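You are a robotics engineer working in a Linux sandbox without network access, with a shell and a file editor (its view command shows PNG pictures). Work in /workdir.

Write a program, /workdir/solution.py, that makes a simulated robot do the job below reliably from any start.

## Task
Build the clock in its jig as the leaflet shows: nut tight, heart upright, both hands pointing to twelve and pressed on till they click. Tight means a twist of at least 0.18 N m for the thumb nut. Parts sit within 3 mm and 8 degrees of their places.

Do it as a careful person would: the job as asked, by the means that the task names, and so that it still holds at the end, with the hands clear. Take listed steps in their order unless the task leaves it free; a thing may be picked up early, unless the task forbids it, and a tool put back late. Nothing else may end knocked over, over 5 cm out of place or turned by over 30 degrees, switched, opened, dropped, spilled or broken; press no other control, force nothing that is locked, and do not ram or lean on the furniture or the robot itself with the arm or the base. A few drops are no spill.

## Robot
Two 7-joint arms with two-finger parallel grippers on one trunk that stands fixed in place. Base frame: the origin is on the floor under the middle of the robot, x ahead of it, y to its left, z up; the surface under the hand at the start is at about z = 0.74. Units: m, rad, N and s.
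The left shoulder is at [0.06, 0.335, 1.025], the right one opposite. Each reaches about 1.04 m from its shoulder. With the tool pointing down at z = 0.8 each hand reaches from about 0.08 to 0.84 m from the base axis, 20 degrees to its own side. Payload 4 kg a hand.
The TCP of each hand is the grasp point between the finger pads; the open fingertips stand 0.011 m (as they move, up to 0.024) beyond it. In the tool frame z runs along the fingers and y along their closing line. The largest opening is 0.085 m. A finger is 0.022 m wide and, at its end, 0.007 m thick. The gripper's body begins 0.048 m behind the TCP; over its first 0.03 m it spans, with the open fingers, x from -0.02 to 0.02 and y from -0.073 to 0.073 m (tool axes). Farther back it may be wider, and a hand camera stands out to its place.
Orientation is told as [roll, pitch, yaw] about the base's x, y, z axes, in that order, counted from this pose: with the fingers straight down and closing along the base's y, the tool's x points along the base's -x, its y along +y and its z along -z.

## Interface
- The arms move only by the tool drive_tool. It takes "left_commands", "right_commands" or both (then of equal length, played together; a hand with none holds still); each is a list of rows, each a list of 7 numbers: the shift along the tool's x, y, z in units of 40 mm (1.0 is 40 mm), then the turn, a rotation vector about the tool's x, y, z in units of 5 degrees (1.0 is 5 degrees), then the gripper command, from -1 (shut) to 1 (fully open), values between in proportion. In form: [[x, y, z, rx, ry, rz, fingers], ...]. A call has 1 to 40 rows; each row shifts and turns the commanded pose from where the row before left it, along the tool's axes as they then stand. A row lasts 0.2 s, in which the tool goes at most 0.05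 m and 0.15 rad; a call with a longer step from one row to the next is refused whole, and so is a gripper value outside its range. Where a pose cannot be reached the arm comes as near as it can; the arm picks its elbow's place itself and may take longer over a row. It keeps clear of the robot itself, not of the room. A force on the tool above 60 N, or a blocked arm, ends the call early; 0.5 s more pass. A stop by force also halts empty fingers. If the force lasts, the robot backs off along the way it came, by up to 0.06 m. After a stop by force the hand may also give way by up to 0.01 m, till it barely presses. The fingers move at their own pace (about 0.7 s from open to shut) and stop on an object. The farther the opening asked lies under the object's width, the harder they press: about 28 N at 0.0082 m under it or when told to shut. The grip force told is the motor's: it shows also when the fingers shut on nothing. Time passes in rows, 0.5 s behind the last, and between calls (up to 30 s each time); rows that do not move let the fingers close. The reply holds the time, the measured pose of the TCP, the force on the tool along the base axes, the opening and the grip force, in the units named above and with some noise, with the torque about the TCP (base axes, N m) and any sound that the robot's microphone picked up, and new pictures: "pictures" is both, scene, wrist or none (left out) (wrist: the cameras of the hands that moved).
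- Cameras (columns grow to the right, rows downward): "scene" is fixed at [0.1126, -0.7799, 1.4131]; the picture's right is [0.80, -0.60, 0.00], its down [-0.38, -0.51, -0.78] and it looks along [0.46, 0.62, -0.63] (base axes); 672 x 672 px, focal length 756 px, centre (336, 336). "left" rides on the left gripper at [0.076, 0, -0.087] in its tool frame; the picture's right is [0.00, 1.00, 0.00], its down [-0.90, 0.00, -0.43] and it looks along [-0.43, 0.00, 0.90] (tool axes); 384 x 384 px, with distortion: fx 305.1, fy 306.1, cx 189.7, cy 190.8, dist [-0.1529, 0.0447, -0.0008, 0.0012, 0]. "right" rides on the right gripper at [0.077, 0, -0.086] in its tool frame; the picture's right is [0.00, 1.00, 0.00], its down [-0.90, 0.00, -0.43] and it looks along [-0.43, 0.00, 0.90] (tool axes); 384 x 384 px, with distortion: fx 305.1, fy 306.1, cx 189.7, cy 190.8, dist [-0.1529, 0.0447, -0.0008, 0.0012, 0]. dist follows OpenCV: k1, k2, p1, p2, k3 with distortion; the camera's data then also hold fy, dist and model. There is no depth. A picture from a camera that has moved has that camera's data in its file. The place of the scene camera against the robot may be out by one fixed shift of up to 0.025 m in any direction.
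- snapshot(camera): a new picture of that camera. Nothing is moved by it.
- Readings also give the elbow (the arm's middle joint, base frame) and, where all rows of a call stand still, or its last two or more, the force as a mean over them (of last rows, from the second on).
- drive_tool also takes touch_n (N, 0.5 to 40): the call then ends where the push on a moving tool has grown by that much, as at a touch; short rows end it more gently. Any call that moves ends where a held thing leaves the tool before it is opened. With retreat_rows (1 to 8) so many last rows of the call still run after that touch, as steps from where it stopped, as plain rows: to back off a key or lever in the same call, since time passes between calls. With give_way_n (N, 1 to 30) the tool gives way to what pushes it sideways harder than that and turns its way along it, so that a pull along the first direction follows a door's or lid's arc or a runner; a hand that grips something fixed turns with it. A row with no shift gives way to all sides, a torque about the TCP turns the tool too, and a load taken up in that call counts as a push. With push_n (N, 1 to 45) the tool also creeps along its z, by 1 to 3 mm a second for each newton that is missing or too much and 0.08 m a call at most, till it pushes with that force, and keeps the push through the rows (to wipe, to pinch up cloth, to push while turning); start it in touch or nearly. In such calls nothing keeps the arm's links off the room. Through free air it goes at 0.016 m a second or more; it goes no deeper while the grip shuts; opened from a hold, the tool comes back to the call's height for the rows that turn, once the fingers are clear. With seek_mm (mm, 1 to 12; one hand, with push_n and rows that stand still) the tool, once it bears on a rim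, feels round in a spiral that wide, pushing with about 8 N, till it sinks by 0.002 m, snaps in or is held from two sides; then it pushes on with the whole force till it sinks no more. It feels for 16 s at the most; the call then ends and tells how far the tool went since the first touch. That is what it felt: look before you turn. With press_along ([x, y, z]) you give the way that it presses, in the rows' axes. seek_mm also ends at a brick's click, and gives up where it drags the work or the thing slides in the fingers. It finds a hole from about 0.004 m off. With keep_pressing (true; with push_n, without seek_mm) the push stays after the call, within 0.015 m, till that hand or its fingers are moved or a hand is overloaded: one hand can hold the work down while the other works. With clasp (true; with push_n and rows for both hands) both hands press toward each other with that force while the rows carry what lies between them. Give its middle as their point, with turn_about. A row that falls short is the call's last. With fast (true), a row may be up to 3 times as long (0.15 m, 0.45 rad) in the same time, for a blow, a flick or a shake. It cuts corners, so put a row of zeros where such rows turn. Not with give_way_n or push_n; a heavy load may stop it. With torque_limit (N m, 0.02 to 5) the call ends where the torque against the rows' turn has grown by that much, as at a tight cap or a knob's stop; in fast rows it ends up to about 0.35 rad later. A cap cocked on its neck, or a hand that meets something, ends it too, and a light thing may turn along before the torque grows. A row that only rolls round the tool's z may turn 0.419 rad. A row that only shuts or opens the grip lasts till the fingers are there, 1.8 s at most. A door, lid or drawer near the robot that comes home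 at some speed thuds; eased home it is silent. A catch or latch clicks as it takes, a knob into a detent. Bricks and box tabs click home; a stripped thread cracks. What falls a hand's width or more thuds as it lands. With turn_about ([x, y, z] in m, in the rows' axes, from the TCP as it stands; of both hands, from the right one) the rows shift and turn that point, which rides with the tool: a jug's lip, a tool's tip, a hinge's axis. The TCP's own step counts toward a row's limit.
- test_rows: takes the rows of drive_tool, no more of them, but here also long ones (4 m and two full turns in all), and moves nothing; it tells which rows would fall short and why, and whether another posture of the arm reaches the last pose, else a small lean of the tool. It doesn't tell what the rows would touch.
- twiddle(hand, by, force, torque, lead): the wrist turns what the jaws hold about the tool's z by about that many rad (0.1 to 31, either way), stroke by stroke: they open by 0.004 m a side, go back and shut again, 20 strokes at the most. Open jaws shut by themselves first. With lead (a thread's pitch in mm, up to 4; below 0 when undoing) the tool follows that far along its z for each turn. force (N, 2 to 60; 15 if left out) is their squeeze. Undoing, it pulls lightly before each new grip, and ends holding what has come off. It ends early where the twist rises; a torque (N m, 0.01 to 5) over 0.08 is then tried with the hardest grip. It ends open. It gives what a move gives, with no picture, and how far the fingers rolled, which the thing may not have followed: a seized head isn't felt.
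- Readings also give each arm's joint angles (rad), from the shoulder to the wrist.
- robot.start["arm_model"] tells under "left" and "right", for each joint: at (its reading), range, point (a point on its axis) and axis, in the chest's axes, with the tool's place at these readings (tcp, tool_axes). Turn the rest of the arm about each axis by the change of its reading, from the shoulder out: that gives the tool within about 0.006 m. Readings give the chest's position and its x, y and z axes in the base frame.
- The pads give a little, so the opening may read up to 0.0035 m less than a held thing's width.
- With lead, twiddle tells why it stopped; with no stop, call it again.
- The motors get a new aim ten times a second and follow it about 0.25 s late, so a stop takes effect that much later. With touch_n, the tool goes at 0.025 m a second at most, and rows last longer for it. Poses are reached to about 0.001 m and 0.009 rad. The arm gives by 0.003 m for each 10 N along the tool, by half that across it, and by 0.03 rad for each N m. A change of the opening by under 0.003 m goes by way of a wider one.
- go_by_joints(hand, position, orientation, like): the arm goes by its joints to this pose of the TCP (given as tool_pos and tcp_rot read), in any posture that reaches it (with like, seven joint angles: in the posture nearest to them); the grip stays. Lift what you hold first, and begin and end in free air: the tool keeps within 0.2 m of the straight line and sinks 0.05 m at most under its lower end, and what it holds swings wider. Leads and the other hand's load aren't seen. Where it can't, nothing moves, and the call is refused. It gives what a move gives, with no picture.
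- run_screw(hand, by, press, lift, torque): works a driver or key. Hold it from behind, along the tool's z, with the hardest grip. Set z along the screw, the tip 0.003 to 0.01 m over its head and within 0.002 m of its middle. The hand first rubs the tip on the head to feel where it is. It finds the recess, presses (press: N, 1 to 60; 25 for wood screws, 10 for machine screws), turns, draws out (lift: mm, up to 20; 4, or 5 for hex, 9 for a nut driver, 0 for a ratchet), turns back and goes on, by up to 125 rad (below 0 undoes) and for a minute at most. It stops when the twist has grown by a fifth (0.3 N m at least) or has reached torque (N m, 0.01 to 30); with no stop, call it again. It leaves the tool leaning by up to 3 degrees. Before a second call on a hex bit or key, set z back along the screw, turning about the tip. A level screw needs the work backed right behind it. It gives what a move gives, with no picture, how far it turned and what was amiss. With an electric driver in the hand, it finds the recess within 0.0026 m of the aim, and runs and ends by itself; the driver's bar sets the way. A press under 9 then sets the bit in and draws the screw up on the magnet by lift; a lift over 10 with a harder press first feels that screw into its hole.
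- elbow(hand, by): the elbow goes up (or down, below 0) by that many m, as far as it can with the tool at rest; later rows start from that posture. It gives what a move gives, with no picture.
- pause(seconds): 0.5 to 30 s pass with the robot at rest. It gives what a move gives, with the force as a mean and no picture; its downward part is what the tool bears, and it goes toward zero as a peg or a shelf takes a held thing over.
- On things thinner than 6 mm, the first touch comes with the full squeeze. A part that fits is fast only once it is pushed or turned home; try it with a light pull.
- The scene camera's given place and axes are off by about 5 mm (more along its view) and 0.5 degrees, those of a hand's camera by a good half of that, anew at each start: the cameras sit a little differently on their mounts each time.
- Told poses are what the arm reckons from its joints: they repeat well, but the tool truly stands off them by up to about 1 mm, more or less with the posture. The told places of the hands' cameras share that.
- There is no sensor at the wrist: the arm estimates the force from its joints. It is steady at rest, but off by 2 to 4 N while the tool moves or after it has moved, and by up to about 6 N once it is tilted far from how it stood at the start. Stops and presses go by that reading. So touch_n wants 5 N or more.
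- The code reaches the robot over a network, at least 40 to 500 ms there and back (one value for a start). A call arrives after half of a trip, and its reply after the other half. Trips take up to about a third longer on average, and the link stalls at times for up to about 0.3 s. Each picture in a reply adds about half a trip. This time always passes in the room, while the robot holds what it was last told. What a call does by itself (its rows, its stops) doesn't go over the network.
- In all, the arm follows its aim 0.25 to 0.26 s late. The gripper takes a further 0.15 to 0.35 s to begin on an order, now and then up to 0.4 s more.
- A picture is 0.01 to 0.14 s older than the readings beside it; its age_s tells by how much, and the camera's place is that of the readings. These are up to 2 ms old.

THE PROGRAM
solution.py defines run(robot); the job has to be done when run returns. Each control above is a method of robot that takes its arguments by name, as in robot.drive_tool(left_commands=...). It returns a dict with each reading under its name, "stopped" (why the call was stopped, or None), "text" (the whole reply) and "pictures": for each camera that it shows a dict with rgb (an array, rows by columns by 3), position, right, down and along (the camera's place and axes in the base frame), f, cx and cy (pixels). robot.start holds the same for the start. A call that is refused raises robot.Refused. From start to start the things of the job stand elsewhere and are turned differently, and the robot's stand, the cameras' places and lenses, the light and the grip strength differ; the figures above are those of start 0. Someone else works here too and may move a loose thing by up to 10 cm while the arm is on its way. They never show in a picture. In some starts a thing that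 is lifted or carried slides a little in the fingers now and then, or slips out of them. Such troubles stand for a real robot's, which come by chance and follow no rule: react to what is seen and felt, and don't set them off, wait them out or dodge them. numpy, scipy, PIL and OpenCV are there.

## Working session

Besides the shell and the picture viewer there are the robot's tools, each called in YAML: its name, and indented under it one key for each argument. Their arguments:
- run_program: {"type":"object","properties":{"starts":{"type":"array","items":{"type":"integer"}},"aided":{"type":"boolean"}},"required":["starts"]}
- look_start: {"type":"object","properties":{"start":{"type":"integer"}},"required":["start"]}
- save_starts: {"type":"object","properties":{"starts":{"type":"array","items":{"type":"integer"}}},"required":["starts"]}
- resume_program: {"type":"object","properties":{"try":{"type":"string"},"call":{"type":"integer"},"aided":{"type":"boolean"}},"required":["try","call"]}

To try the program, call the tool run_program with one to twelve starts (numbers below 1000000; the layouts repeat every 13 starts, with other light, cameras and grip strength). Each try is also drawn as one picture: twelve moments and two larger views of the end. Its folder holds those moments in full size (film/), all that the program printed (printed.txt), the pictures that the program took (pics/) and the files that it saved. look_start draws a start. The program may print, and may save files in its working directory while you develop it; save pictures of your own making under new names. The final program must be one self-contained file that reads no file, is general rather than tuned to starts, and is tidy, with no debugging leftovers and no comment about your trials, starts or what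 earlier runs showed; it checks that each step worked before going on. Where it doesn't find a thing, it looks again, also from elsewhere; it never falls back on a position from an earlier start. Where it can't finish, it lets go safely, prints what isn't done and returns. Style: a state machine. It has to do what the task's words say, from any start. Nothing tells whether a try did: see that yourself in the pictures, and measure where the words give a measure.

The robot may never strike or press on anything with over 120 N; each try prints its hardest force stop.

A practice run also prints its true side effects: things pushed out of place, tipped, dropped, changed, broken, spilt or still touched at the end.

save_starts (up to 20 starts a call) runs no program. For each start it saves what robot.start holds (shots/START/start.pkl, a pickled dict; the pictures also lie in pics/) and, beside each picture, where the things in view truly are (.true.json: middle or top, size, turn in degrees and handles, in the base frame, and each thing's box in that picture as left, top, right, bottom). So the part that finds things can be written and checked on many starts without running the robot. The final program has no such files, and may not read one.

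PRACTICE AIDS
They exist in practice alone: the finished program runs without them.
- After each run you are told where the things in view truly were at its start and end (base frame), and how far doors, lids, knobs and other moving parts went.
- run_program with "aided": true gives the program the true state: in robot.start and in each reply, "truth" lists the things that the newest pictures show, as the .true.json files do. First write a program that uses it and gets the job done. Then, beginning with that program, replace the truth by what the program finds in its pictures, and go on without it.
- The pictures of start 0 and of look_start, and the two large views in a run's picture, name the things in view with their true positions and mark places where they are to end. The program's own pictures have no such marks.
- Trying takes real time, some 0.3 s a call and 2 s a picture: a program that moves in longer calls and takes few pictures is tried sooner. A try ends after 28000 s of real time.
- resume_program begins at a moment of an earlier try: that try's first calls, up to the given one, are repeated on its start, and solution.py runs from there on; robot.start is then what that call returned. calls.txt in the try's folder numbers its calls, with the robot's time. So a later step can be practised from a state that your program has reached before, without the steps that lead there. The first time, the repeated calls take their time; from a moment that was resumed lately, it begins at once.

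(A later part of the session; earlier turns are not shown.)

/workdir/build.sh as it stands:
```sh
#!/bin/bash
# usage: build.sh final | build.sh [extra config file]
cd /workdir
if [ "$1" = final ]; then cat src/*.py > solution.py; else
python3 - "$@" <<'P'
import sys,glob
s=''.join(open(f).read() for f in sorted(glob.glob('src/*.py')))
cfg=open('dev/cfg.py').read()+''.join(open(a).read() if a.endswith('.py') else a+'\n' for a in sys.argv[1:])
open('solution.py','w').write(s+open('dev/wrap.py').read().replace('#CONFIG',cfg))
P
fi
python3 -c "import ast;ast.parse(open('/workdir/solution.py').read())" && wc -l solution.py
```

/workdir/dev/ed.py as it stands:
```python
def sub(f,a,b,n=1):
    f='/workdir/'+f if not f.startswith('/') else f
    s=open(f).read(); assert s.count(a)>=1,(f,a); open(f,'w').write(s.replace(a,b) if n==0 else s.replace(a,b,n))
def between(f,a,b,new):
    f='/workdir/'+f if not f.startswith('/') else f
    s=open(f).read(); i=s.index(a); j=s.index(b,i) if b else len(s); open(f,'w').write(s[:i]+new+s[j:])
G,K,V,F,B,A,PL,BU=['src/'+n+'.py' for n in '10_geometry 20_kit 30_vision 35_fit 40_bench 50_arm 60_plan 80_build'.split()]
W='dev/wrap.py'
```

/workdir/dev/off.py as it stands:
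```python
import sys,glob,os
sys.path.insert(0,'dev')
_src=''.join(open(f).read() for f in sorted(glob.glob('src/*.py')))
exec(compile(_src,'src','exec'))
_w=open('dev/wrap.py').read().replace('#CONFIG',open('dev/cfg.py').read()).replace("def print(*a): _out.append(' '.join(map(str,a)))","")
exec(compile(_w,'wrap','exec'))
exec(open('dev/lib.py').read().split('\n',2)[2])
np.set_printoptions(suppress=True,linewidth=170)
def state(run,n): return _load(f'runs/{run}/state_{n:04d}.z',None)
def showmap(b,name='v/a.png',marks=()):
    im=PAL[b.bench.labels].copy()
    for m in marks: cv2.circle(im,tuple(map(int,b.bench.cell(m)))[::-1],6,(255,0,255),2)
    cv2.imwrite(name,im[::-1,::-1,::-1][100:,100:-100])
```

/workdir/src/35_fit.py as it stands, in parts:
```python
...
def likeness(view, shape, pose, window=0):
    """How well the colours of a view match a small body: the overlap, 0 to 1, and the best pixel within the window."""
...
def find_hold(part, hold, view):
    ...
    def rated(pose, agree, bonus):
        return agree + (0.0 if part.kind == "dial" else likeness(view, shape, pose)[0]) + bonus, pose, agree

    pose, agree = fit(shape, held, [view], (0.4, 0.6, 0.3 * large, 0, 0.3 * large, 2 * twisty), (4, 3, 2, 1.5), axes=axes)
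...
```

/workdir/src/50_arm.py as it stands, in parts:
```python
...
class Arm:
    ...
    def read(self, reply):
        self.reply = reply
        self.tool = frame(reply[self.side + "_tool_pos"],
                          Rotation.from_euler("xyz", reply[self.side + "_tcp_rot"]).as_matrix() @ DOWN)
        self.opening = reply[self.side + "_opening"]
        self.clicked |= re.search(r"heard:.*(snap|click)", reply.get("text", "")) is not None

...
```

```bash
cd /workdir && cat src/80_build.py
```

```text
# ---------------------------------------------------------------- the job

TABLE_HEIGHT = 0.74
SURVEY_PLACES = {"left": ((0.45, 0.45), (0.75, 0.45), (0.72, 0.15), (0.45, 0.15)),
                 "right": ((0.45, -0.5), (0.72, -0.5), (0.70, -0.15), (0.45, -0.15))}
SURVEY_SHIFTS = ((0, 0), (0.04, 0.12), (-0.04, -0.12))
CALIBRATION_VIEWS = ((0.24, 0, 25), (0.22, 85, 10), (0.22, -85, 10), (0.19, 0, -5))     # distance, twist, tilt
NUT_TORQUE = 0.27
NUT_DOWN = 19.3 * MM    # height of the tight nut above the underside of the dial


class State(Enum):
    SURVEY = auto()
    CALIBRATE = auto()
    FIND_JIG = auto()
    CHOOSE = auto()
    LOCATE = auto()
    PLAN = auto()
    GRASP = auto()
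    SET_DOWN = auto()
    ALIGN = auto()
    SEAT = auto()
    CHECK = auto()
    TIGHTEN = auto()
    INSPECT = auto()
    RECOVER = auto()
    FINISH = auto()
    DONE = auto()


# How often a state may be entered for one part before the job is given up.
PATIENCE = {State.SURVEY: 4, State.LOCATE: 30, State.TIGHTEN: 4, State.INSPECT: 4, State.RECOVER: 14}


class Builder:
    """The state machine: each state is a method that does its step, checks it and gives the next state."""

    def __init__(self, robot):
        self.robot = robot
        self.bench = Bench(TABLE_HEIGHT)
        self.arms = self.right, self.left = [Arm(robot, side, self.bench) for side in ("right", "left")]
        self.planner = Planner(self.arms, self.bench)
        self.steps = leaflet_steps()
        self.movement, self.dial, self.nut = self.steps[:3]
        self.state, self.visits = State.SURVEY, Counter()
        self.arm = self.right       # the arm at work
        self.part = self.pose = self.move = None        # the part in question, where it lies and how it is to be moved
        self.hints = {}             # where to look first for a part
        self.clicked = set()        # the hands that were heard to click
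        self.overview, self.views = [], []
        self.misses = 0             # seatings that failed since the part was taken
        self.tidied = set()         # parts that were looked at for lying where the dial is to come
        self.ready = self.tight = self.inspected = False

    def run(self):
        while self.state is not State.DONE:
            self.visits[self.state, self.part] += 1
            if self.visits[self.state, self.part] > PATIENCE.get(self.state, math.inf):
                self.state = State.FINISH
            try:
                self.state = getattr(self, self.state.name.lower())()
            except (Trouble, self.robot.Refused) as trouble:
                print(f"{self.state.name}{' ' + self.part.name if self.part else ''}: {trouble}")
                self.state = State.RECOVER

    # ---- helpers

    def use(self, arm):
        """Take an arm to work, with the other one out of the way."""
        if arm is not self.arm and norm(self.arm.stance - self.arm.home) > 0.01:
            self.arm.travel(self.arm.home, WIDE)
        self.arm = arm
        return arm

    def on_table(self, spot):
        return np.r_[spot[:2], self.bench.top]

    def redraw(self):
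        self.bench.wipe()
        for arm, view in self.overview:
            view.remount(arm.mount)
            self.bench.add(view, grace=0)

    def waiting(self):
        return [part for part in self.steps if part not in self.bench.built]

    def seat_of(self, part):
        """Where a part belongs."""
        bench = self.bench
        if part is self.movement:
            return bench.jig @ upright(0, 0, 10 * MM)
        if part is self.dial:
            spindle = bench.built[self.movement][:3, 3]
            return upright(*spindle[:2], bench.jig[2, 3] + 26.3 * MM, azimuth(spindle - apply(bench.jig, [-46 * MM, 0, 0])))
        place = hour_place(part.hour) * MM if part.hour else (0, 0)
        return bench.built[self.dial] @ upright(*place, part.seat * MM)

    def in_place(self, part, pose):
        seat = self.seat_of(part)
        off = pose[:3, 3] - seat[:3, 3]
        turned = lean(pose) if part is self.nut else part.difference(pose, seat)
        return norm(off[:2]) < 2.6 * MM and -9 * MM < off[2] < 2.6 * MM and turned < 5.5 * DEG

    def under_dial(self, points):
        """Whether any of the points is where the dial will cover it or bar the way to it."""
        return np.linalg.norm(points[:, :2] - self.bench.jig[:2, 3], axis=1).min() < 0.106

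    def measure(self, part, views):
        """The pose of a part if the views show it in its place."""
        pose, agree = fit(part.shape, self.seat_of(part), views, (1, 1, 2, 0, 0, 3 * bool(part.period)),
                          others=self.bench.bodies(but=part))
        return pose if agree > 0.5 and self.in_place(part, pose) else None

    def look_at_clock(self, *directions):
        target = self.bench.jig[:3, 3] + 0.03 * Z
        return [self.use(self.right).look(target, 0.21, twist * DEG, tilt * DEG) for twist, tilt in directions]

    def look_again(self, reason, spot):
        print(f"the {self.part.name} {reason}")
        self.hints[self.part] = spot[:2]
        return State.LOCATE

    def carry(self, height):
        """Bring the part over where it is to be put, and see how it sits in the fingers there."""
        part, move, arm = self.part, self.move, self.arm
        view = arm.travel(arm.above(move.put, height), picture=True)
        hold, agree = find_hold(part, move.hold, view)
        if agree > 0.35:
            move.hold, arm.load = hold, apply(hold, part.shape.points[::3])
        return view, agree > 0.35

    def release(self):
        """Open the fingers a little and go up; gives the view from there."""
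        self.arm.load = EMPTY
        self.arm.grip(min(max(self.arm.opening + 2 * MM, self.move.width) + 6 * MM, WIDE))
        self.arm.rise(0.04, picture=True)
        return self.arm.view()

    # ---- states

    def survey(self):
        """Picture the whole table from above, each time from a little elsewhere."""
        shift = SURVEY_SHIFTS[(self.visits[State.SURVEY, self.part] - 1) % len(SURVEY_SHIFTS)]
        self.overview = [(arm, self.use(arm).look(self.on_table(np.add(place, shift)), 0.4))
                         for arm in (self.left, self.right) for place in SURVEY_PLACES[arm.side]]
        self.redraw()
        if self.ready:
            return State.LOCATE
        self.bench.jig = self.bench.find_plate(JIG, TURN / 2)[1]
        self.bench.leaflet = self.bench.jig @ LEAFLET_FROM_JIG
        return State.CALIBRATE

    def calibrate(self):
        """Find how the hands' cameras sit, each from several views of a large thing."""
        for arm, shapes in ((self.left, (BOARD, JIG)), (self.right, (DIAL, JIG))):
            for shape in shapes:
                _, pose = self.bench.find_plate(shape, DEG if shape is DIAL else TURN / 2)
                views = [self.use(arm).look(pose[:3, 3], distance, twist * DEG, tilt * DEG)
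                         for distance, twist, tilt in CALIBRATION_VIEWS]
                mount = np.zeros(6)
                if shape is DIAL:
                    _, agree = fit_dial(pose, views, mount)
                else:
                    _, agree = fit(shape, pose, views, (12, 12, 1, 0, 0, 5), (16, 12, 8, 5, 3, 2, 1.5), mount=mount)
                if agree > 0.65:
                    arm.mount = mount
                    break
            else:
                raise Trouble(f"the {arm.side} camera's views do not agree")
        self.redraw()
        return State.FIND_JIG

    def find_jig(self):
        """Measure the jig, and the leaflet behind it."""
        pose, views = self.bench.jig, self.look_at_clock((0, 25), (-60, 10))
        pose, agree = max((fit(JIG, pose @ upright(0, 0, 0, turn), views, (6, 6, 1, 0, 0, 4), (8, 5, 3, 2, 1.5))
                           for turn in (0, TURN / 2)), key=lambda result: result[1])
        if agree < 0.5:
            raise Trouble("the jig is not seen clearly")
        self.bench.jig = pose
        self.bench.leaflet, _ = max((fit(LEAFLET, pose @ upright(0, aside * MM, 0) @ LEAFLET_FROM_JIG,
                                         [view for _, view in self.overview], (10, 10, 0, 0, 0, 2), (14, 10, 6, 3))
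                                     for aside in (-30, -15, 0, 15, 30)), key=lambda result: result[1])
        self.redraw()
        self.bench.add(views[0])
        self.ready = True
        return State.CHOOSE

    def choose(self):
        """Take up the leaflet's next step, or first a part that the dial would cover."""
        waiting = self.waiting()
        if self.nut not in waiting and not self.tight:
            return State.TIGHTEN
        if not waiting:
            self.part = None
            return State.FINISH if self.inspected else State.INSPECT
        self.part = waiting[0]
        for part in self.steps[2:] if self.part in (self.movement, self.dial) else ():
            reach = 0.106 + np.ptp(part.shape.points[:, 0]) / 2
            near = [spot for spot in self.bench.spots(part) if norm(spot - self.bench.jig[:2, 3]) < reach]
            if near and part not in self.tidied:
                self.tidied.add(part)
                self.part, self.hints[part] = part, near[0]
                break
        return State.LOCATE

    def locate(self):
        """Look closely at the places where the part may be, until it is found."""
        part, tried = self.part, []
        due = part is self.waiting()[0]
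        while len(tried) < (7 if due else 1):
            if part in self.hints:
                spots = [self.hints.pop(part)]
            elif part is self.dial:
                spots = [self.bench.find_plate(DIAL, DEG)[1][:2, 3], self.bench.jig[:2, 3]]
            else:
                spots = self.bench.spots(part)
            spot = next((spot for spot in spots if all(norm(spot - old) > 0.012 for old in tried)), None)
            if spot is None:
                break
            tried.append(spot)
            self.pose = self.examine(spot)
            if self.pose is not None:
                return State.PLAN
        return State.SURVEY if due else State.CHOOSE

    def examine(self, spot):
        """The pose of the part if it lies near the spot, from a view from above and one aslant."""
        part, floors = self.part, self.bench.floors(spot)
        at_seat = part is self.waiting()[0] and norm(self.seat_of(part)[:2, 3] - spot) < 0.015
        if at_seat:
            floors += [self.seat_of(part)[2, 3] + height * MM for height in (0, min(part.entry, 10))]
        target = np.r_[spot, np.mean(floors) + 0.01]
        distance = 0.24 if part in (self.movement, self.dial) else 0.19
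        arm = self.use(min(self.arms, key=lambda arm: arm.viewpoint(target, distance)[1] + 40 * arm.shyness))
        self.views = [arm.look(target, distance)]
        self.bench.add(self.views[0])
        if part is not self.dial and not at_seat:
            spot = min(self.bench.spots(part), key=lambda other: norm(other - spot), default=None)
            if spot is None or norm(spot - target[:2]) > 0.035:
                return None
        slant = min((-5 * DEG, 55 * DEG), key=lambda tilt: arm.viewpoint(target, distance, 0, tilt)[1])
        self.views.append(arm.look(target, distance, 0, slant))
        if part is self.dial:
            pose, agree = search_dial(self.views, self.bench.top)
            return pose if agree > 0.6 else None
        pose, score, agree = search_pose(part, self.views, spot, floors)
        return pose if score > 0.45 and agree > 0.45 and has_paint(self.views[0], part, pose) else None

    def plan(self):
        """Choose a move to the seat or, if there is no good one, to a handier place on the table."""
        part, pose = self.part, self.pose
        due = part is self.waiting()[0]
        if not due and not self.under_dial(apply(pose, part.shape.points)):
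            return State.CHOOSE
        if due and self.in_place(part, pose) and (part.kind != "hand" or part in self.clicked):
            self.bench.built[part] = pose
            return State.CHOOSE
        self.bench.add(self.views[0], without=[(part.shape, pose)])
        limit = 6 + 3 * self.visits[State.SET_DOWN, part]
        move = due and self.planner.to_seat(part, pose, self.seat_of(part), limit) or self.planner.to_table(part, pose, 25)
        self.bench.add(self.views[0])
        if move is None:
            raise Trouble("there is no way to take it")
        self.move = move
        return State.GRASP

    def grasp(self):
        """Make sure from just above that the part is still there, take it and lift it."""
        part, move, arm = self.part, self.move, self.use(self.move.arm)
        self.planner.failed.append(move.grasp)
        view = arm.travel(arm.above(move.grasp, 0.04), move.opening, picture=True)
        pose, agree = fit(part.shape, self.pose, [view], (2, 2, 0.2, 0, 0, 2 * bool(part.period)), (6, 4, 2, 1.5),
                          others=self.bench.bodies())
        if agree < 0.4 or (part is not self.dial and likeness(view, part.shape, pose)[0] < 0.35):
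            return self.look_again("is no longer where it was", apply(self.pose, part.shape.middle))
        if not arm.lower(arm.stance_of(pose @ inverse(move.hold))):
            raise Trouble("the fingers meet something on the way to it")
        move.hold[(0, 2), 3] = (inverse(arm.tool) @ pose)[(0, 2), 3]
        arm.grip(SHUT)
        if not -5.5 * MM < arm.opening - move.width < 2 * MM:
            raise Trouble(f"the fingers closed to {arm.opening / MM:.0f} mm on it")
        self.planner.failed.pop()
        self.bench.erase(part.shape, pose)
        self.bench.tallest, self.misses = Bench.LOOSE, 0
        arm.load, arm.held, arm.clicked = apply(move.hold, part.shape.points[::3]), arm.opening, False
        arm.rise(0.03)
        return State.ALIGN if move.final else State.SET_DOWN

    def set_down(self):
        """Put the part on the table, to be taken anew."""
        part, move, arm = self.part, self.move, self.arm
        self.carry(0.03)
        put = move.put.copy()
        if abs(upright_tilt(move.hold) - put[4]) < 15 * DEG and part.kind == "peg":
            put[4] = upright_tilt(move.hold)
        arm.lower(raised(put, self.bench.top - MM - arm.points(put)[:, 2].min()), near=3 * MM)
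        self.hints[part] = apply(arm.tool @ move.hold, part.shape.middle)[:2]
        if part is self.movement:
            self.bench.tallest = Bench.TALL
        self.release()
        return State.LOCATE

    def align(self):
        """Bring the part just over its seat, and aim anew by a picture of both."""
        part, move, arm = self.part, self.move, self.arm
        view, seen = self.carry((part.entry + 12) * MM)
        if not seen:
            raise Trouble("it is not seen clearly in the fingers")
        seat = self.seat_of(part)
        if part is not self.dial:
            shape, known = (JIG, self.bench.jig) if part is self.movement else (DIAL, self.bench.built[self.dial])
            others = [body for body in self.bench.bodies() if body[0] is not shape] + [(part.shape, arm.tool @ move.hold)]
            now, agree = fit(shape, known, [view], (1.5, 1.5, 0.5, 0, 0, 0.4), (6, 4, 2, 1.5), others=others)
            if agree > 0.4:
                seat = now @ inverse(known) @ seat
        move.put = min(seatings(arm, part, move.hold, seat), key=lambda stance: abs(stance[3] - move.put[3]))
        if arm.strain(move.put) > 1.05 or self.planner.crowding(move.put, move.width) > 15:
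            raise Trouble("it cannot be seated as it lies in the fingers now")
        over = arm.above(move.put, (part.entry + 8) * MM)
        arm.drive(arm.line(np.r_[over[:2], max(over[2], arm.stance[2]), over[3:]]))
        return State.SEAT

    def seat(self):
        """Lower the part into its seat, feel for the way in if it stands on a rim, and press it home."""
        part, arm = self.part, self.arm
        arm.lower(raised(self.move.put, -3 * MM), near=6 * MM)
        if not self.push_home():
            arm.press(10, seek_mm=4)
            if not self.push_home():
                self.misses += 1
                arm.rise(0.02)
                if self.misses >= 3:
                    raise Trouble("it does not go into its seat")
                return State.ALIGN
        if part.force > 8 and not arm.clicked:
            arm.press(part.force)
        return State.CHECK

    def push_home(self):
        """Press the part down for as long as it sinks; tells whether it is at the depth of its seat then."""
        arm = self.arm
        for _ in range(6):
            before = arm.tool[2, 3]
            arm.press(min(self.part.force, 8))
            if arm.tool[2, 3] - self.move.put[2] < 2.5 * MM or arm.clicked and self.part.kind == "hand":
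                return True
            if before - arm.tool[2, 3] < 2 * MM:
                break
        return False

    def check(self):
        """Let go, and see that the part sits where it belongs."""
        part = self.part
        if self.arm.clicked:
            self.clicked.add(part)
        views = [self.release()]
        if part in (self.movement, self.dial):
            views = self.look_at_clock((0, 25), (-60, 5))
        pose = self.measure(part, views)
        if pose is None or part.kind == "hand" and part not in self.clicked:
            return self.look_again("is not seen to be in its place", self.seat_of(part)[:3, 3])
        self.bench.built[part] = pose
        return State.CHOOSE

    def tighten(self):
        """Run the nut down its thread with the fingers, till it takes the full twist and turns no more."""
        arm, dial = self.use(self.right), self.bench.built[self.dial]
        stance = arm.stance_of(tool_pose([*apply(dial, [0, 0, NUT_DOWN + finger_tip(0.025) + 2.7 * MM]), math.pi, 0]))
        arm.travel(arm.above(stance, 0.03), 0.036)
        if not arm.lower(stance):
            raise Trouble("the fingers meet something on the way to it")
        if self.visits[State.TIGHTEN, self.part] > 1:
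            arm.twiddle(-4, NUT_TORQUE * 2)
        tight = any(arm.twiddle(31, NUT_TORQUE) for _ in range(10))
        arm.grip(0.04)
        arm.rise(0.04)
        views = self.look_at_clock((0, 25), (-60, -5))
        down = dial @ upright(0, 0, NUT_DOWN)
        pose, agree = fit(NUT, down @ upright(0, 0, 3 * MM), views, (1, 1, 3, 0, 0, 10))
        if not tight or agree < 0.4 or pose[2, 3] - down[2, 3] > 2.5 * MM:
            raise Trouble("it is not down and tight")
        now = self.measure(self.dial, views)
        self.bench.built.update({self.nut: down, self.dial: dial if now is None else now})
        self.tight = True
        return State.CHOOSE

    def inspect(self):
        """Look the whole clock over, and take up again any peg or hand that is not in its place."""
        views = self.look_at_clock((0, 25), (-70, 0), (70, 0))
        astray = [part for part in self.steps[3:] if self.measure(part, views) is None]
        for part in astray:
            print(f"the {part.name} is not seen to be in its place")
            del self.bench.built[part]
        self.bench.add(views[0])
        self.inspected = not astray
        return State.CHOOSE

    def recover(self):
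        """Get the hand clear; then set down what it holds, or look around where things went wrong."""
        arm = self.arm
        arm.resync()
        if len(arm.load):
            arm.rise(0.01)
            self.move.put = self.planner.unload(self.part, self.move)
            if self.move.put is not None:
                return State.SET_DOWN
            self.put_down_here()
        if self.part in (self.movement, self.dial):
            self.bench.tallest = Bench.TALL
            self.tidied.clear()
        arm.grip(min(max(arm.opening + 6 * MM, 0.02), WIDE))
        arm.rise(0.02)
        if not self.ready:
            return State.SURVEY
        if self.part in self.waiting():
            here = arm.stance[:2].copy()
            self.bench.add(arm.look(self.on_table(here), 0.3), grace=1)
            near = [spot for spot in self.bench.spots(self.part) if norm(spot - here) < 0.12 and self.part is not self.dial]
            self.hints[self.part] = min(near, key=lambda spot: norm(spot - here), default=here)
        return State.CHOOSE

    def put_down_here(self):
        """Lower what is held onto whatever is under it, and let go."""
        arm = self.arm
        arm.lower(raised(arm.stance, self.bench.top - arm.points(arm.stance)[:, 2].min()))
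        self.release()

    def finish(self):
        """Let go, take the hands away and tell what is left undone."""
        try:
            if len(self.arm.load):
                self.put_down_here()
            for arm in (self.arm, *self.arms):
                if norm(arm.stance - arm.home) > 0.01:
                    arm.travel(arm.home, WIDE)
        except (Trouble, self.robot.Refused) as trouble:
            print(f"the hands are not clear: {trouble}")
        undone = [f"fit the {part.name}" for part in self.waiting()] + ["tighten the nut"] * (not self.tight)
        print("Not done: " + ", ".join(undone) if undone else "The clock is built.")
        return State.DONE


def run(robot):
    Builder(robot).run()
```

```bash
cd /workdir && python3 - <<'E'
exec(open('/workdir/dev/ed.py').read())
sub(F,'''        return agree + (0.0 if part.kind == "dial" else likeness(view, shape, pose)[0]) + bonus, pose, agree
''','''        alike = 0.0 if part.kind == "dial" else likeness(view, shape, pose)[0]
        return agree + alike + bonus, pose, max(agree, 0.7 * alike)
''')
E
./build.sh && cat dev/th.py && python3 dev/th.py 012_start0 012_start2 012_start4 012_start7 2>&1 | tail -40
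```

```text
1866 solution.py
exec(open('dev/off.py').read())
parts={p.name:p for p in leaflet_steps()}
for run in sys.argv[1:]:
  seen=Counter()
  for l in loadlog(run):
    if 'hold' not in l: continue
    name,hold,pose=l['hold']; part=parts[name]; seen[name]+=1
    v=mkview(l); v.pose=pose; v.eye=pose[:3,3]
    T=l['truth']; T=T['things'] if isinstance(T,dict) else T
    pts=part.shape.points; mid=(pts.min(0)+pts.max(0))/2
    c0=apply(v.tool@hold,mid); tr=[t for t in T if norm(t['centre']-c0)<0.02]
    if not tr or (seen[name]>6 and l['n'] not in(207,215,226,309,279)): continue
    h,ag=_hold(part,hold,v); p=v.tool@h; c=apply(p,mid); ax=spin(Z*(azimuth(v.tool[:3,1])-90*DEG)); t=tr[0]
    print(run[4:],l['n'],name[:9],'true slide',np.round((t['centre']-c0)@ax*1e3,1),'tilt',t['tilt'],'was',round(lean(v.tool@hold)/DEG),'| err',np.round((t['centre']-c)@ax*1e3,1),'lean',round(lean(p)/DEG),'yawerr',round(wrap((t['yaw']+90)*DEG-azimuth(p[:3,0]),part.period or 1e-3)/DEG),'ag',round(ag,2))
start0 32 movement true slide [ 0.5 -0.7  0.1] tilt 0 was 0 | err [ 0.1 -1.7  0.9] lean 0 yawerr 0 ag 0.71
start0 45 movement true slide [ 6.  -0.1 -3. ] tilt 13 was 0 | err [ 0.3 -1.1 -0.3] lean 13 yawerr 0 ag 0.78
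start0 60 blue peg  true slide [-0.5 -0.5  0.9] tilt 2 was 0 | err [-0.8 -1.5  0.9] lean 0 yawerr 0 ag 0.87
start0 78 dial true slide [ 1.  -0.1 -1.2] tilt 0 was 0 | err [ 0.8 -0.5 -0.6] lean 1 yawerr 1 ag 0.91
start0 95 thumb nut true slide [-0.8  0.2 -0.4] tilt 0 was 0 | err [-0.  -1.  -0.4] lean 0 yawerr 9 ag 0.74
start0 117 square pe true slide [-0.4  0.4 -0.3] tilt 0 was 0 | err [ 0.9 -1.1 -0.3] lean 0 yawerr 0 ag 0.98
start0 135 square pe true slide [ 0.6 -0.5  0.5] tilt 2 was 0 | err [ 0.1 -1.1  0.5] lean 0 yawerr 0 ag 0.61
start0 143 square pe true slide [ 0.1 -1.5 -0.4] tilt 4 was 0 | err [ 0.5 -1.8 -0.4] lean 0 yawerr 0 ag 0.77
start0 153 square pe true slide [ 0.2 -0.4  0.3] tilt 1 was 0 | err [-0.4 -1.6  0.3] lean 0 yawerr 0 ag 0.77
start0 161 square pe true slide [ 0.4 -1.5 -0.2] tilt 3 was 0 | err [ 0.1 -1.5 -0.2] lean 0 yawerr 1 ag 0.98
start0 171 square pe true slide [-0.3 -0.2 -0.3] tilt 0 was 0 | err [-0.6 -0.6 -0.3] lean 0 yawerr 0 ag 0.56
start0 207 square pe true slide [0.2 0.3 0.3] tilt 0 was 0 | err [-0.6 -0.4  0.3] lean 0 yawerr 0 ag 0.69
start0 215 square pe true slide [-0.6 -1.4  3.2] tilt 29 was 0 | err [ 0.4 -1.   3.2] lean 0 yawerr 0 ag 0.75
start0 226 square pe true slide [ 0.2  0.1 -3.5] tilt 1 was 0 | err [ 0.3 -1.   0.7] lean 2 yawerr -1 ag 0.82
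start0 309 square pe true slide [ 0.8 -0.1 -0.5] tilt 2 was 0 | err [ 1.2 -1.4 -1.2] lean 5 yawerr 0 ag 0.74
start2 41 movement true slide [ 1.1  0.2 -1.2] tilt 0 was 0 | err [ 1.2 -0.1 -0.4] lean 0 yawerr 0 ag 0.77
start2 60 dial true slide [0.6 0.4 0. ] tilt 0 was 0 | err [ 0.4  0.6 -0. ] lean 0 yawerr 0 ag 0.75
start4 29 movement true slide [-0.1  0.6  0.1] tilt 0 was 0 | err [-0.9  0.4  0. ] lean 0 yawerr 0 ag 0.64
start4 48 dial true slide [0.2 0.1 0.1] tilt 0 was 0 | err [ 0.   0.3 -0.1] lean 0 yawerr -1 ag 0.89
start4 68 thumb nut true slide [ 1.1 -0.4 -0.6] tilt 1 was 0 | err [ 1.3  0.2 -0.6] lean 0 yawerr -9 ag 0.73
start4 85 thumb nut true slide [-0.7  0.5 -0.1] tilt 0 was 0 | err [-0.9  0.5 -0.1] lean 0 yawerr 0 ag 0.9
start4 108 square pe true slide [-1.   1.   0.7] tilt 0 was 0 | err [-1.2  0.2  0.7] lean 0 yawerr 0 ag 0.67
start4 127 square pe true slide [ 0.3 -0.   0.4] tilt 0 was 0 | err [ 0.4 -0.1  0.4] lean 0 yawerr -1 ag 0.94
start4 145 square pe true slide [ 1.  -0.4 -0.1] tilt 1 was 1 | err [ 1.4 -0.5 -0.1] lean 1 yawerr -1 ag 0.74
start4 159 square pe true slide [-3.1  0.2 -0.4] tilt 11 was 2 | err [-2.1 -0.4  1.3] lean 13 yawerr 0 ag 0.64
start4 167 square pe true slide [-2.2  0.1  0.8] tilt 1 was 1 | err [-2.   0.1  0.8] lean 1 yawerr 0 ag 0.69
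start4 177 square pe true slide [-1.7  1.1 -0. ] tilt 12 was 0 | err [-0.8  0.3 -0.3] lean 13 yawerr 0 ag 0.72
start4 215 square pe true slide [-0.2  1.1 -0.1] tilt 90 was 89 | err [-0.5  0.3 -0.1] lean 89 yawerr 28 ag 0.76
start4 279 square pe true slide [ 0.5  0.4 -0.4] tilt 4 was 1 | err [ 0.5  0.3 -0.4] lean 1 yawerr 0 ag 0.72
start7 31 movement true slide [ 0.2  0.2 -5.1] tilt 0 was 0 | err [ 0.1 -0.7  1.5] lean 1 yawerr 0 ag 0.65
start7 46 square pe true slide [-0.1 -0.6 -1.9] tilt 90 was 90 | err [ 0.8 -0.8 -1.9] lean 90 yawerr 3 ag 0.62
start7 60 dial true slide [ 1.3 -0.7  0.8] tilt 0 was 0 | err [-0.4 -0.9  0.8] lean 0 yawerr 0 ag 0.83
start7 77 thumb nut true slide [ 0.8  0.5 -1.4] tilt 0 was 0 | err [ 1.1 -0.4 -1.4] lean 0 yawerr 0 ag 0.72
start7 100 square pe true slide [-1.6  0.1 -0.4] tilt 1 was 0 | err [-1.4 -0.1 -0.4] lean 0 yawerr 0 ag 0.66
start7 111 square pe true slide [ 0.1 -0.2  0.4] tilt 0 was 0 | err [ 0.4 -0.1  0.4] lean 0 yawerr 0 ag 0.64
start7 127 square pe true slide [0.  0.  0.3] tilt 0 was 0 | err [ 1.  -1.4  0.3] lean 0 yawerr 1 ag 0.78
start7 135 square pe true slide [-0.4 -1.  -2.6] tilt 6 was 0 | err [ 0.2 -1.3 -2. ] lean 7 yawerr 0 ag 0.99
start7 145 square pe true slide [ 0.6 -0.1 -0.1] tilt 1 was 0 | err [ 0.4 -0.3 -0.1] lean 0 yawerr 0 ag 0.54
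start7 207 square pe true slide [ 0.8 -0.9  0.7] tilt 4 was 0 | err [ 0.6 -1.   0.7] lean 0 yawerr 0 ag 0.73
start7 279 square pe true slide [ 1.2 -0.9 -0.2] tilt 4 was 0 | err [ 0.6 -1.2 -0.2] lean 0 yawerr 0 ag 0.64
```

run_program:
  starts: [1,3,4,5,8,11]
  aided: true

```text
start 1: the program ran to its end; ended at 1032 s after 303 calls; force stops 0; side effects: none; picture: runs/013_start1/film.png
truly, at the start (base frame, m): clock movement middle [0.396, 0.039, 0.771], turned -162.0 degrees; clock dial middle [0.581, -0.523, 0.749], turned -126.0 degrees; round peg middle [0.438, -0.117, 0.752], turned 81.0 degrees; heart peg middle [0.425, 0.17, 0.751], turned -103.0 degrees; round peg middle [0.485, 0.036, 0.752], turned -142.0 degrees; round peg middle [0.795, 0.297, 0.752], turned -87.0 degrees; square peg middle [0.413, -0.045, 0.751], turned 161.0 degrees; round peg middle [0.677, 0.003, 0.752], turned -74.0 degrees; round peg middle [0.555, 0.314, 0.752], turned -133.0 degrees; square peg middle [0.532, -0.007, 0.751], turned 30.0 degrees; round peg middle [0.744, -0.03, 0.752], turned 47.0 degrees; square peg middle [0.622, -0.044, 0.751], turned 46.0 degrees; round peg middle [0.802, 0.096, 0.752], turned 103.0 degrees; round peg middle [0.485, 0.106, 0.752], turned -70.0 degrees; thumb nut middle [0.751, -0.278, 0.744], turned 159.0 degrees; hour hand middle [0.69, -0.069, 0.745], turned 91.0 degrees
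truly, at the end (base frame, m): clock movement middle [0.622, -0.18, 0.781], turned -91.0 degrees; clock dial middle [0.614, -0.18, 0.775], turned -91.0 degrees; heart peg middle [0.694, -0.181, 0.778], turned -91.0 degrees; round peg middle [0.654, -0.25, 0.779], turned -174.0 degrees; round peg middle [0.655, -0.111, 0.779], turned -119.0 degrees; round peg middle [0.683, -0.221, 0.779], turned -178.0 degrees; square peg middle [0.535, -0.179, 0.778], turned -1.0 degrees; round peg middle [0.684, -0.141, 0.779], turned -70.0 degrees; square peg middle [0.615, -0.1, 0.778], turned -1.0 degrees; thumb nut middle [0.614, -0.18, 0.789], turned -169.0 degrees; hour hand middle [0.633, -0.18, 0.8], turned -89.0 degrees
the orange peg at 1 is not seen to be in its place
the brown peg at 11 is not seen to be in its place
The clock is built.
calls 303 cpu 37 built 17

start 3: the program ran to its end; ended at 1057 s after 345 calls; force stops 0; side effects: none; picture: runs/013_start3/film.png
truly, at the start (base frame, m): clock movement middle [0.409, -0.159, 0.771], turned 119.0 degrees; clock dial middle [0.477, -0.54, 0.749], turned -154.0 degrees; round peg middle [0.43, 0.113, 0.752], turned 22.0 degrees; heart peg middle [0.732, 0.192, 0.751], turned -48.0 degrees; round peg middle [0.487, -0.377, 0.752], turned -180.0 degrees; round peg middle [0.577, -0.102, 0.752], turned 61.0 degrees; square peg middle [0.502, -0.249, 0.751], turned 135.0 degrees; round peg middle [0.687, -0.121, 0.752], turned -159.0 degrees; round peg middle [0.735, 0.12, 0.752], turned 13.0 degrees; square peg middle [0.643, -0.103, 0.751], turned 39.0 degrees; round peg middle [0.777, -0.044, 0.752], turned 36.0 degrees; square peg middle [0.788, 0.12, 0.751], turned 37.0 degrees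; round peg middle [0.62, 0.24, 0.752], turned 127.0 degrees; round peg middle [0.75, -0.203, 0.752], turned -18.0 degrees; thumb nut middle [0.524, -0.131, 0.744], turned -84.0 degrees; hour hand middle [0.752, -0.321, 0.745], turned 133.0 degrees
truly, at the end (base frame, m): clock movement middle [0.622, -0.28, 0.781], turned -90.0 degrees; clock dial middle [0.614, -0.281, 0.775], turned -90.0 degrees; heart peg middle [0.693, -0.281, 0.778], turned -90.0 degrees; round peg middle [0.653, -0.35, 0.779], turned -178.0 degrees; square peg middle [0.534, -0.28, 0.778], turned 90.0 degrees; round peg middle [0.544, -0.32, 0.779], turned -170.0 degrees; round peg middle [0.682, -0.321, 0.779], turned -15.0 degrees; square peg middle [0.613, -0.36, 0.778], turned 0.0 degrees; round peg middle [0.573, -0.349, 0.779], turned 82.0 degrees; round peg middle [0.574, -0.211, 0.779], turned -18.0 degrees; thumb nut middle [0.614, -0.28, 0.789], turned -115.0 degrees; hour hand middle [0.633, -0.28, 0.8], turned -91.0 degrees; minute hand middle [0.712, -0.214, 0.746], turned 0.0 degrees
PLAN minute hand: there is no way to take it
PLAN minute hand: there is no way to take it
PLAN minute hand: there is no way to take it
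PLAN minute hand: there is no way to take it
PLAN minute hand: there is no way to take it
PLAN minute hand: there is no way to take it
PLAN minute hand: there is no way to take it
Not done: fit the minute hand
calls 345 cpu 58 built 16

start 4: the program ran to its end; ended at 951 s after 282 calls; force stops 0; side effects: none; picture: runs/013_start4/film.png
truly, at the start (base frame, m): clock movement middle [0.589, -0.014, 0.771], turned -7.0 degrees; clock dial middle [0.524, -0.399, 0.749], turned -152.0 degrees; round peg middle [0.492, 0.126, 0.752], turned 124.0 degrees; heart peg middle [0.672, -0.084, 0.751], turned -39.0 degrees; round peg middle [0.44, 0.251, 0.752], turned 129.0 degrees; round peg middle [0.724, -0.104, 0.752], turned -167.0 degrees; square peg middle [0.813, 0.188, 0.751], turned 93.0 degrees; round peg middle [0.758, -0.02, 0.752], turned -149.0 degrees; round peg middle [0.462, -0.078, 0.752], turned 129.0 degrees; square peg middle [0.805, 0.115, 0.751], turned -119.0 degrees; round peg middle [0.514, 0.2, 0.752], turned 118.0 degrees; square peg middle [0.398, 0.199, 0.751], turned -46.0 degrees; round peg middle [0.598, 0.309, 0.752], turned 17.0 degrees; round peg middle [0.736, 0.097, 0.752], turned 170.0 degrees; thumb nut middle [0.759, 0.25, 0.744], turned 75.0 degrees; hour hand middle [0.753, -0.232, 0.745], turned 113.0 degrees
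truly, at the end (base frame, m): clock movement middle [0.622, -0.179, 0.781], turned -90.0 degrees; clock dial middle [0.614, -0.18, 0.775], turned -90.0 degrees; round peg middle [0.654, -0.111, 0.779], turned -168.0 degrees; square peg middle [0.615, -0.1, 0.778], turned 90.0 degrees; round peg middle [0.545, -0.22, 0.779], turned -165.0 degrees; square peg middle [0.614, -0.26, 0.778], turned 180.0 degrees; square peg middle [0.534, -0.18, 0.778], turned -90.0 degrees; round peg middle [0.574, -0.249, 0.779], turned -28.0 degrees; thumb nut middle [0.614, -0.179, 0.789], turned 5.0 degrees; hour hand middle [0.634, -0.18, 0.8], turned -91.0 degrees
The clock is built.
calls 282 cpu 36 built 17

start 5: the program ran to its end; ended at 1191 s after 350 calls; force stops 0; side effects: none; picture: runs/013_start5/film.png
truly, at the start (base frame, m): clock movement middle [0.585, 0.015, 0.771], turned -10.0 degrees; clock dial middle [0.595, -0.463, 0.749], turned 81.0 degrees; round peg middle [0.712, 0.081, 0.752], turned -157.0 degrees; heart peg middle [0.517, 0.228, 0.751], turned -162.0 degrees; round peg middle [0.739, 0.24, 0.752], turned 111.0 degrees; round peg middle [0.682, -0.216, 0.752], turned -87.0 degrees; square peg middle [0.756, -0.099, 0.751], turned 24.0 degrees; round peg middle [0.711, 0.029, 0.752], turned -123.0 degrees; round peg middle [0.66, 0.009, 0.752], turned 171.0 degrees; square peg middle [0.704, 0.328, 0.751], turned 134.0 degrees; round peg middle [0.649, 0.058, 0.752], turned 124.0 degrees; square peg middle [0.522, 0.02, 0.751], turned -32.0 degrees; round peg middle [0.752, 0.132, 0.752], turned -104.0 degrees; round peg middle [0.414, 0.08, 0.752], turned 136.0 degrees; thumb nut middle [0.744, -0.031, 0.744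], turned 24.0 degrees; hour hand middle [0.403, 0.026, 0.745], turned 108.0 degrees
truly, at the end (base frame, m): clock movement middle [0.622, -0.13, 0.781], turned -91.0 degrees; clock dial middle [0.614, -0.13, 0.775], turned -91.0 degrees; round peg middle [0.546, -0.089, 0.779], turned 167.0 degrees; heart peg middle [0.694, -0.132, 0.778], turned -91.0 degrees; round peg middle [0.653, -0.2, 0.779], turned 79.0 degrees; round peg middle [0.655, -0.062, 0.779], turned -28.0 degrees; square peg middle [0.534, -0.129, 0.778], turned -1.0 degrees; round peg middle [0.544, -0.169, 0.779], turned -136.0 degrees; round peg middle [0.682, -0.171, 0.779], turned 157.0 degrees; square peg middle [0.613, -0.21, 0.778], turned 89.0 degrees; round peg middle [0.684, -0.092, 0.779], turned 124.0 degrees; square peg middle [0.616, -0.051, 0.778], turned -91.0 degrees; round peg middle [0.573, -0.199, 0.779], turned -132.0 degrees; round peg middle [0.575, -0.061, 0.779], turned 121.0 degrees; thumb nut middle [0.614, -0.13, 0.789], turned 5.0 degrees; hour hand middle [0.498, -0.069, 0.745], turned -177.0 degrees
SET_DOWN hour hand: the right arm stopped on its way: None
SET_DOWN hour hand: the right arm stopped on its way: None
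SET_DOWN hour hand: the right arm stopped on its way: None
SET_DOWN hour hand: the right arm stopped on its way: None
SET_DOWN hour hand: the right arm stopped on its way: None
SET_DOWN hour hand: the right arm stopped on its way: None
SET_DOWN hour hand: the right arm stopped on its way: None
Not done: fit the hour hand, fit the minute hand
calls 350 cpu 37 built 15

start 8: the program ran to its end; ended at 1260 s after 403 calls; force stops 0; side effects: none; picture: runs/013_start8/film.png
truly, at the start (base frame, m): clock movement middle [0.497, -0.082, 0.771], turned -175.0 degrees; clock dial middle [0.675, -0.525, 0.749], turned 79.0 degrees; round peg middle [0.408, -0.07, 0.752], turned 133.0 degrees; heart peg middle [0.409, 0.036, 0.751], turned 46.0 degrees; round peg middle [0.634, 0.233, 0.752], turned -33.0 degrees; round peg middle [0.64, -0.11, 0.752], turned 114.0 degrees; square peg middle [0.822, 0.004, 0.751], turned 64.0 degrees; round peg middle [0.536, -0.15, 0.752], turned -176.0 degrees; round peg middle [0.582, -0.089, 0.752], turned -95.0 degrees; square peg middle [0.642, -0.151, 0.751], turned -158.0 degrees; round peg middle [0.527, 0.224, 0.752], turned 128.0 degrees; square peg middle [0.504, 0.126, 0.751], turned 47.0 degrees; round peg middle [0.716, -0.098, 0.752], turned 58.0 degrees; round peg middle [0.624, -0.086, 0.75], turned 147.0 degrees; thumb nut middle [0.698, -0.168, 0.744], turned 23.0 degrees; hour hand middle [0.773, -0.351, 0.745], turned -166.0 degrees
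truly, at the end (base frame, m): clock movement middle [0.493, -0.452, 0.771], turned -106.0 degrees; clock dial middle [0.486, -0.45, 0.765], turned -106.0 degrees; round peg middle [0.43, -0.393, 0.769], turned 108.0 degrees; heart peg middle [0.562, -0.471, 0.768], turned -106.0 degrees; round peg middle [0.505, -0.527, 0.769], turned -95.0 degrees; round peg middle [0.543, -0.394, 0.769], turned 153.0 degrees; square peg middle [0.408, -0.428, 0.768], turned -16.0 degrees; round peg middle [0.408, -0.47, 0.769], turned 153.0 degrees; round peg middle [0.541, -0.507, 0.769], turned -141.0 degrees; square peg middle [0.464, -0.527, 0.768], turned -106.0 degrees; round peg middle [0.563, -0.43, 0.769], turned 63.0 degrees; square peg middle [0.5, -0.396, 0.774], turned -13.0 degrees; round peg middle [0.428, -0.506, 0.769], turned 24.0 degrees; round peg middle [0.466, -0.372, 0.769], turned 18.0 degrees; thumb nut middle [0.485, -0.45, 0.779], turned -3.0 degrees; hour hand middle [0.503, -0.456, 0.789], turned -108.0 degrees
the hour hand is not seen to be in its place
the hour hand is not seen to be in its place
the hour hand is not seen to be in its place
SEAT hour hand: it does not go into its seat
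Not done: fit the hour hand, fit the minute hand
calls 403 cpu 48 built 15

start 11: the program ran to its end; ended at 1019 s after 283 calls; force stops 0; side effects: none; picture: runs/013_start11/film.png
truly, at the start (base frame, m): clock movement middle [0.666, 0.22, 0.771], turned 7.0 degrees; clock dial middle [0.514, -0.549, 0.749], turned 69.0 degrees; round peg middle [0.813, -0.043, 0.752], turned 10.0 degrees; heart peg middle [0.865, 0.058, 0.751], turned -78.0 degrees; round peg middle [0.678, -0.101, 0.752], turned 150.0 degrees; round peg middle [0.702, -0.154, 0.752], turned -137.0 degrees; square peg middle [0.725, -0.064, 0.751], turned -4.0 degrees; round peg middle [0.653, -0.163, 0.752], turned -1.0 degrees; round peg middle [0.667, 0.168, 0.752], turned -58.0 degrees; square peg middle [0.767, -0.161, 0.751], turned 160.0 degrees; round peg middle [0.757, 0.101, 0.752], turned -22.0 degrees; square peg middle [0.355, 0.055, 0.751], turned -71.0 degrees; round peg middle [0.765, 0.12, 0.75], turned -175.0 degrees; round peg middle [0.444, 0.156, 0.752], turned -67.0 degrees; thumb nut middle [0.611, -0.118, 0.744], turned -152.0 degrees; hour hand middle [0.771, -0.216, 0.745], turned 134.0 degrees
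truly, at the end (base frame, m): clock movement middle [0.622, -0.279, 0.781], turned -90.0 degrees; clock dial middle [0.614, -0.28, 0.775], turned -90.0 degrees; round peg middle [0.813, -0.043, 0.752], turned 10.0 degrees; heart peg middle [0.694, -0.28, 0.778], turned -91.0 degrees; round peg middle [0.678, -0.101, 0.752], turned 150.0 degrees; round peg middle [0.702, -0.154, 0.752], turned -137.0 degrees; round peg middle [0.545, -0.32, 0.779], turned -46.0 degrees; round peg middle [0.667, 0.168, 0.752], turned -58.0 degrees; square peg middle [0.534, -0.279, 0.778], turned 180.0 degrees; round peg middle [0.747, 0.087, 0.75], turned -38.0 degrees; square peg middle [0.614, -0.36, 0.778], turned -90.0 degrees; round peg middle [0.765, 0.12, 0.75], turned -175.0 degrees; round peg middle [0.444, 0.156, 0.752], turned -67.0 degrees; thumb nut middle [0.614, -0.279, 0.789], turned -175.0 degrees; hour hand middle [0.771, -0.216, 0.745], turned 134.0 degrees; minute hand middle [0.712, -0.396, 0.746], turned -62.0 degrees
GRASP green peg at 4: the fingers meet something on the way to it
GRASP green peg at 4: the fingers meet something on the way to it
GRASP green peg at 4: the fingers meet something on the way to it
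GRASP green peg at 4: the fingers meet something on the way to it
GRASP green peg at 4: the fingers meet something on the way to it
GRASP green peg at 4: the fingers meet something on the way to it
GRASP green peg at 4: the fingers meet something on the way to it
Not done: fit the green peg at 4, fit the yellow peg at 2, fit the orange peg at 1, fit the brown peg at 11, fit the pink peg at 10, fit the purple pe
calls 283 cpu 33 built 8
```

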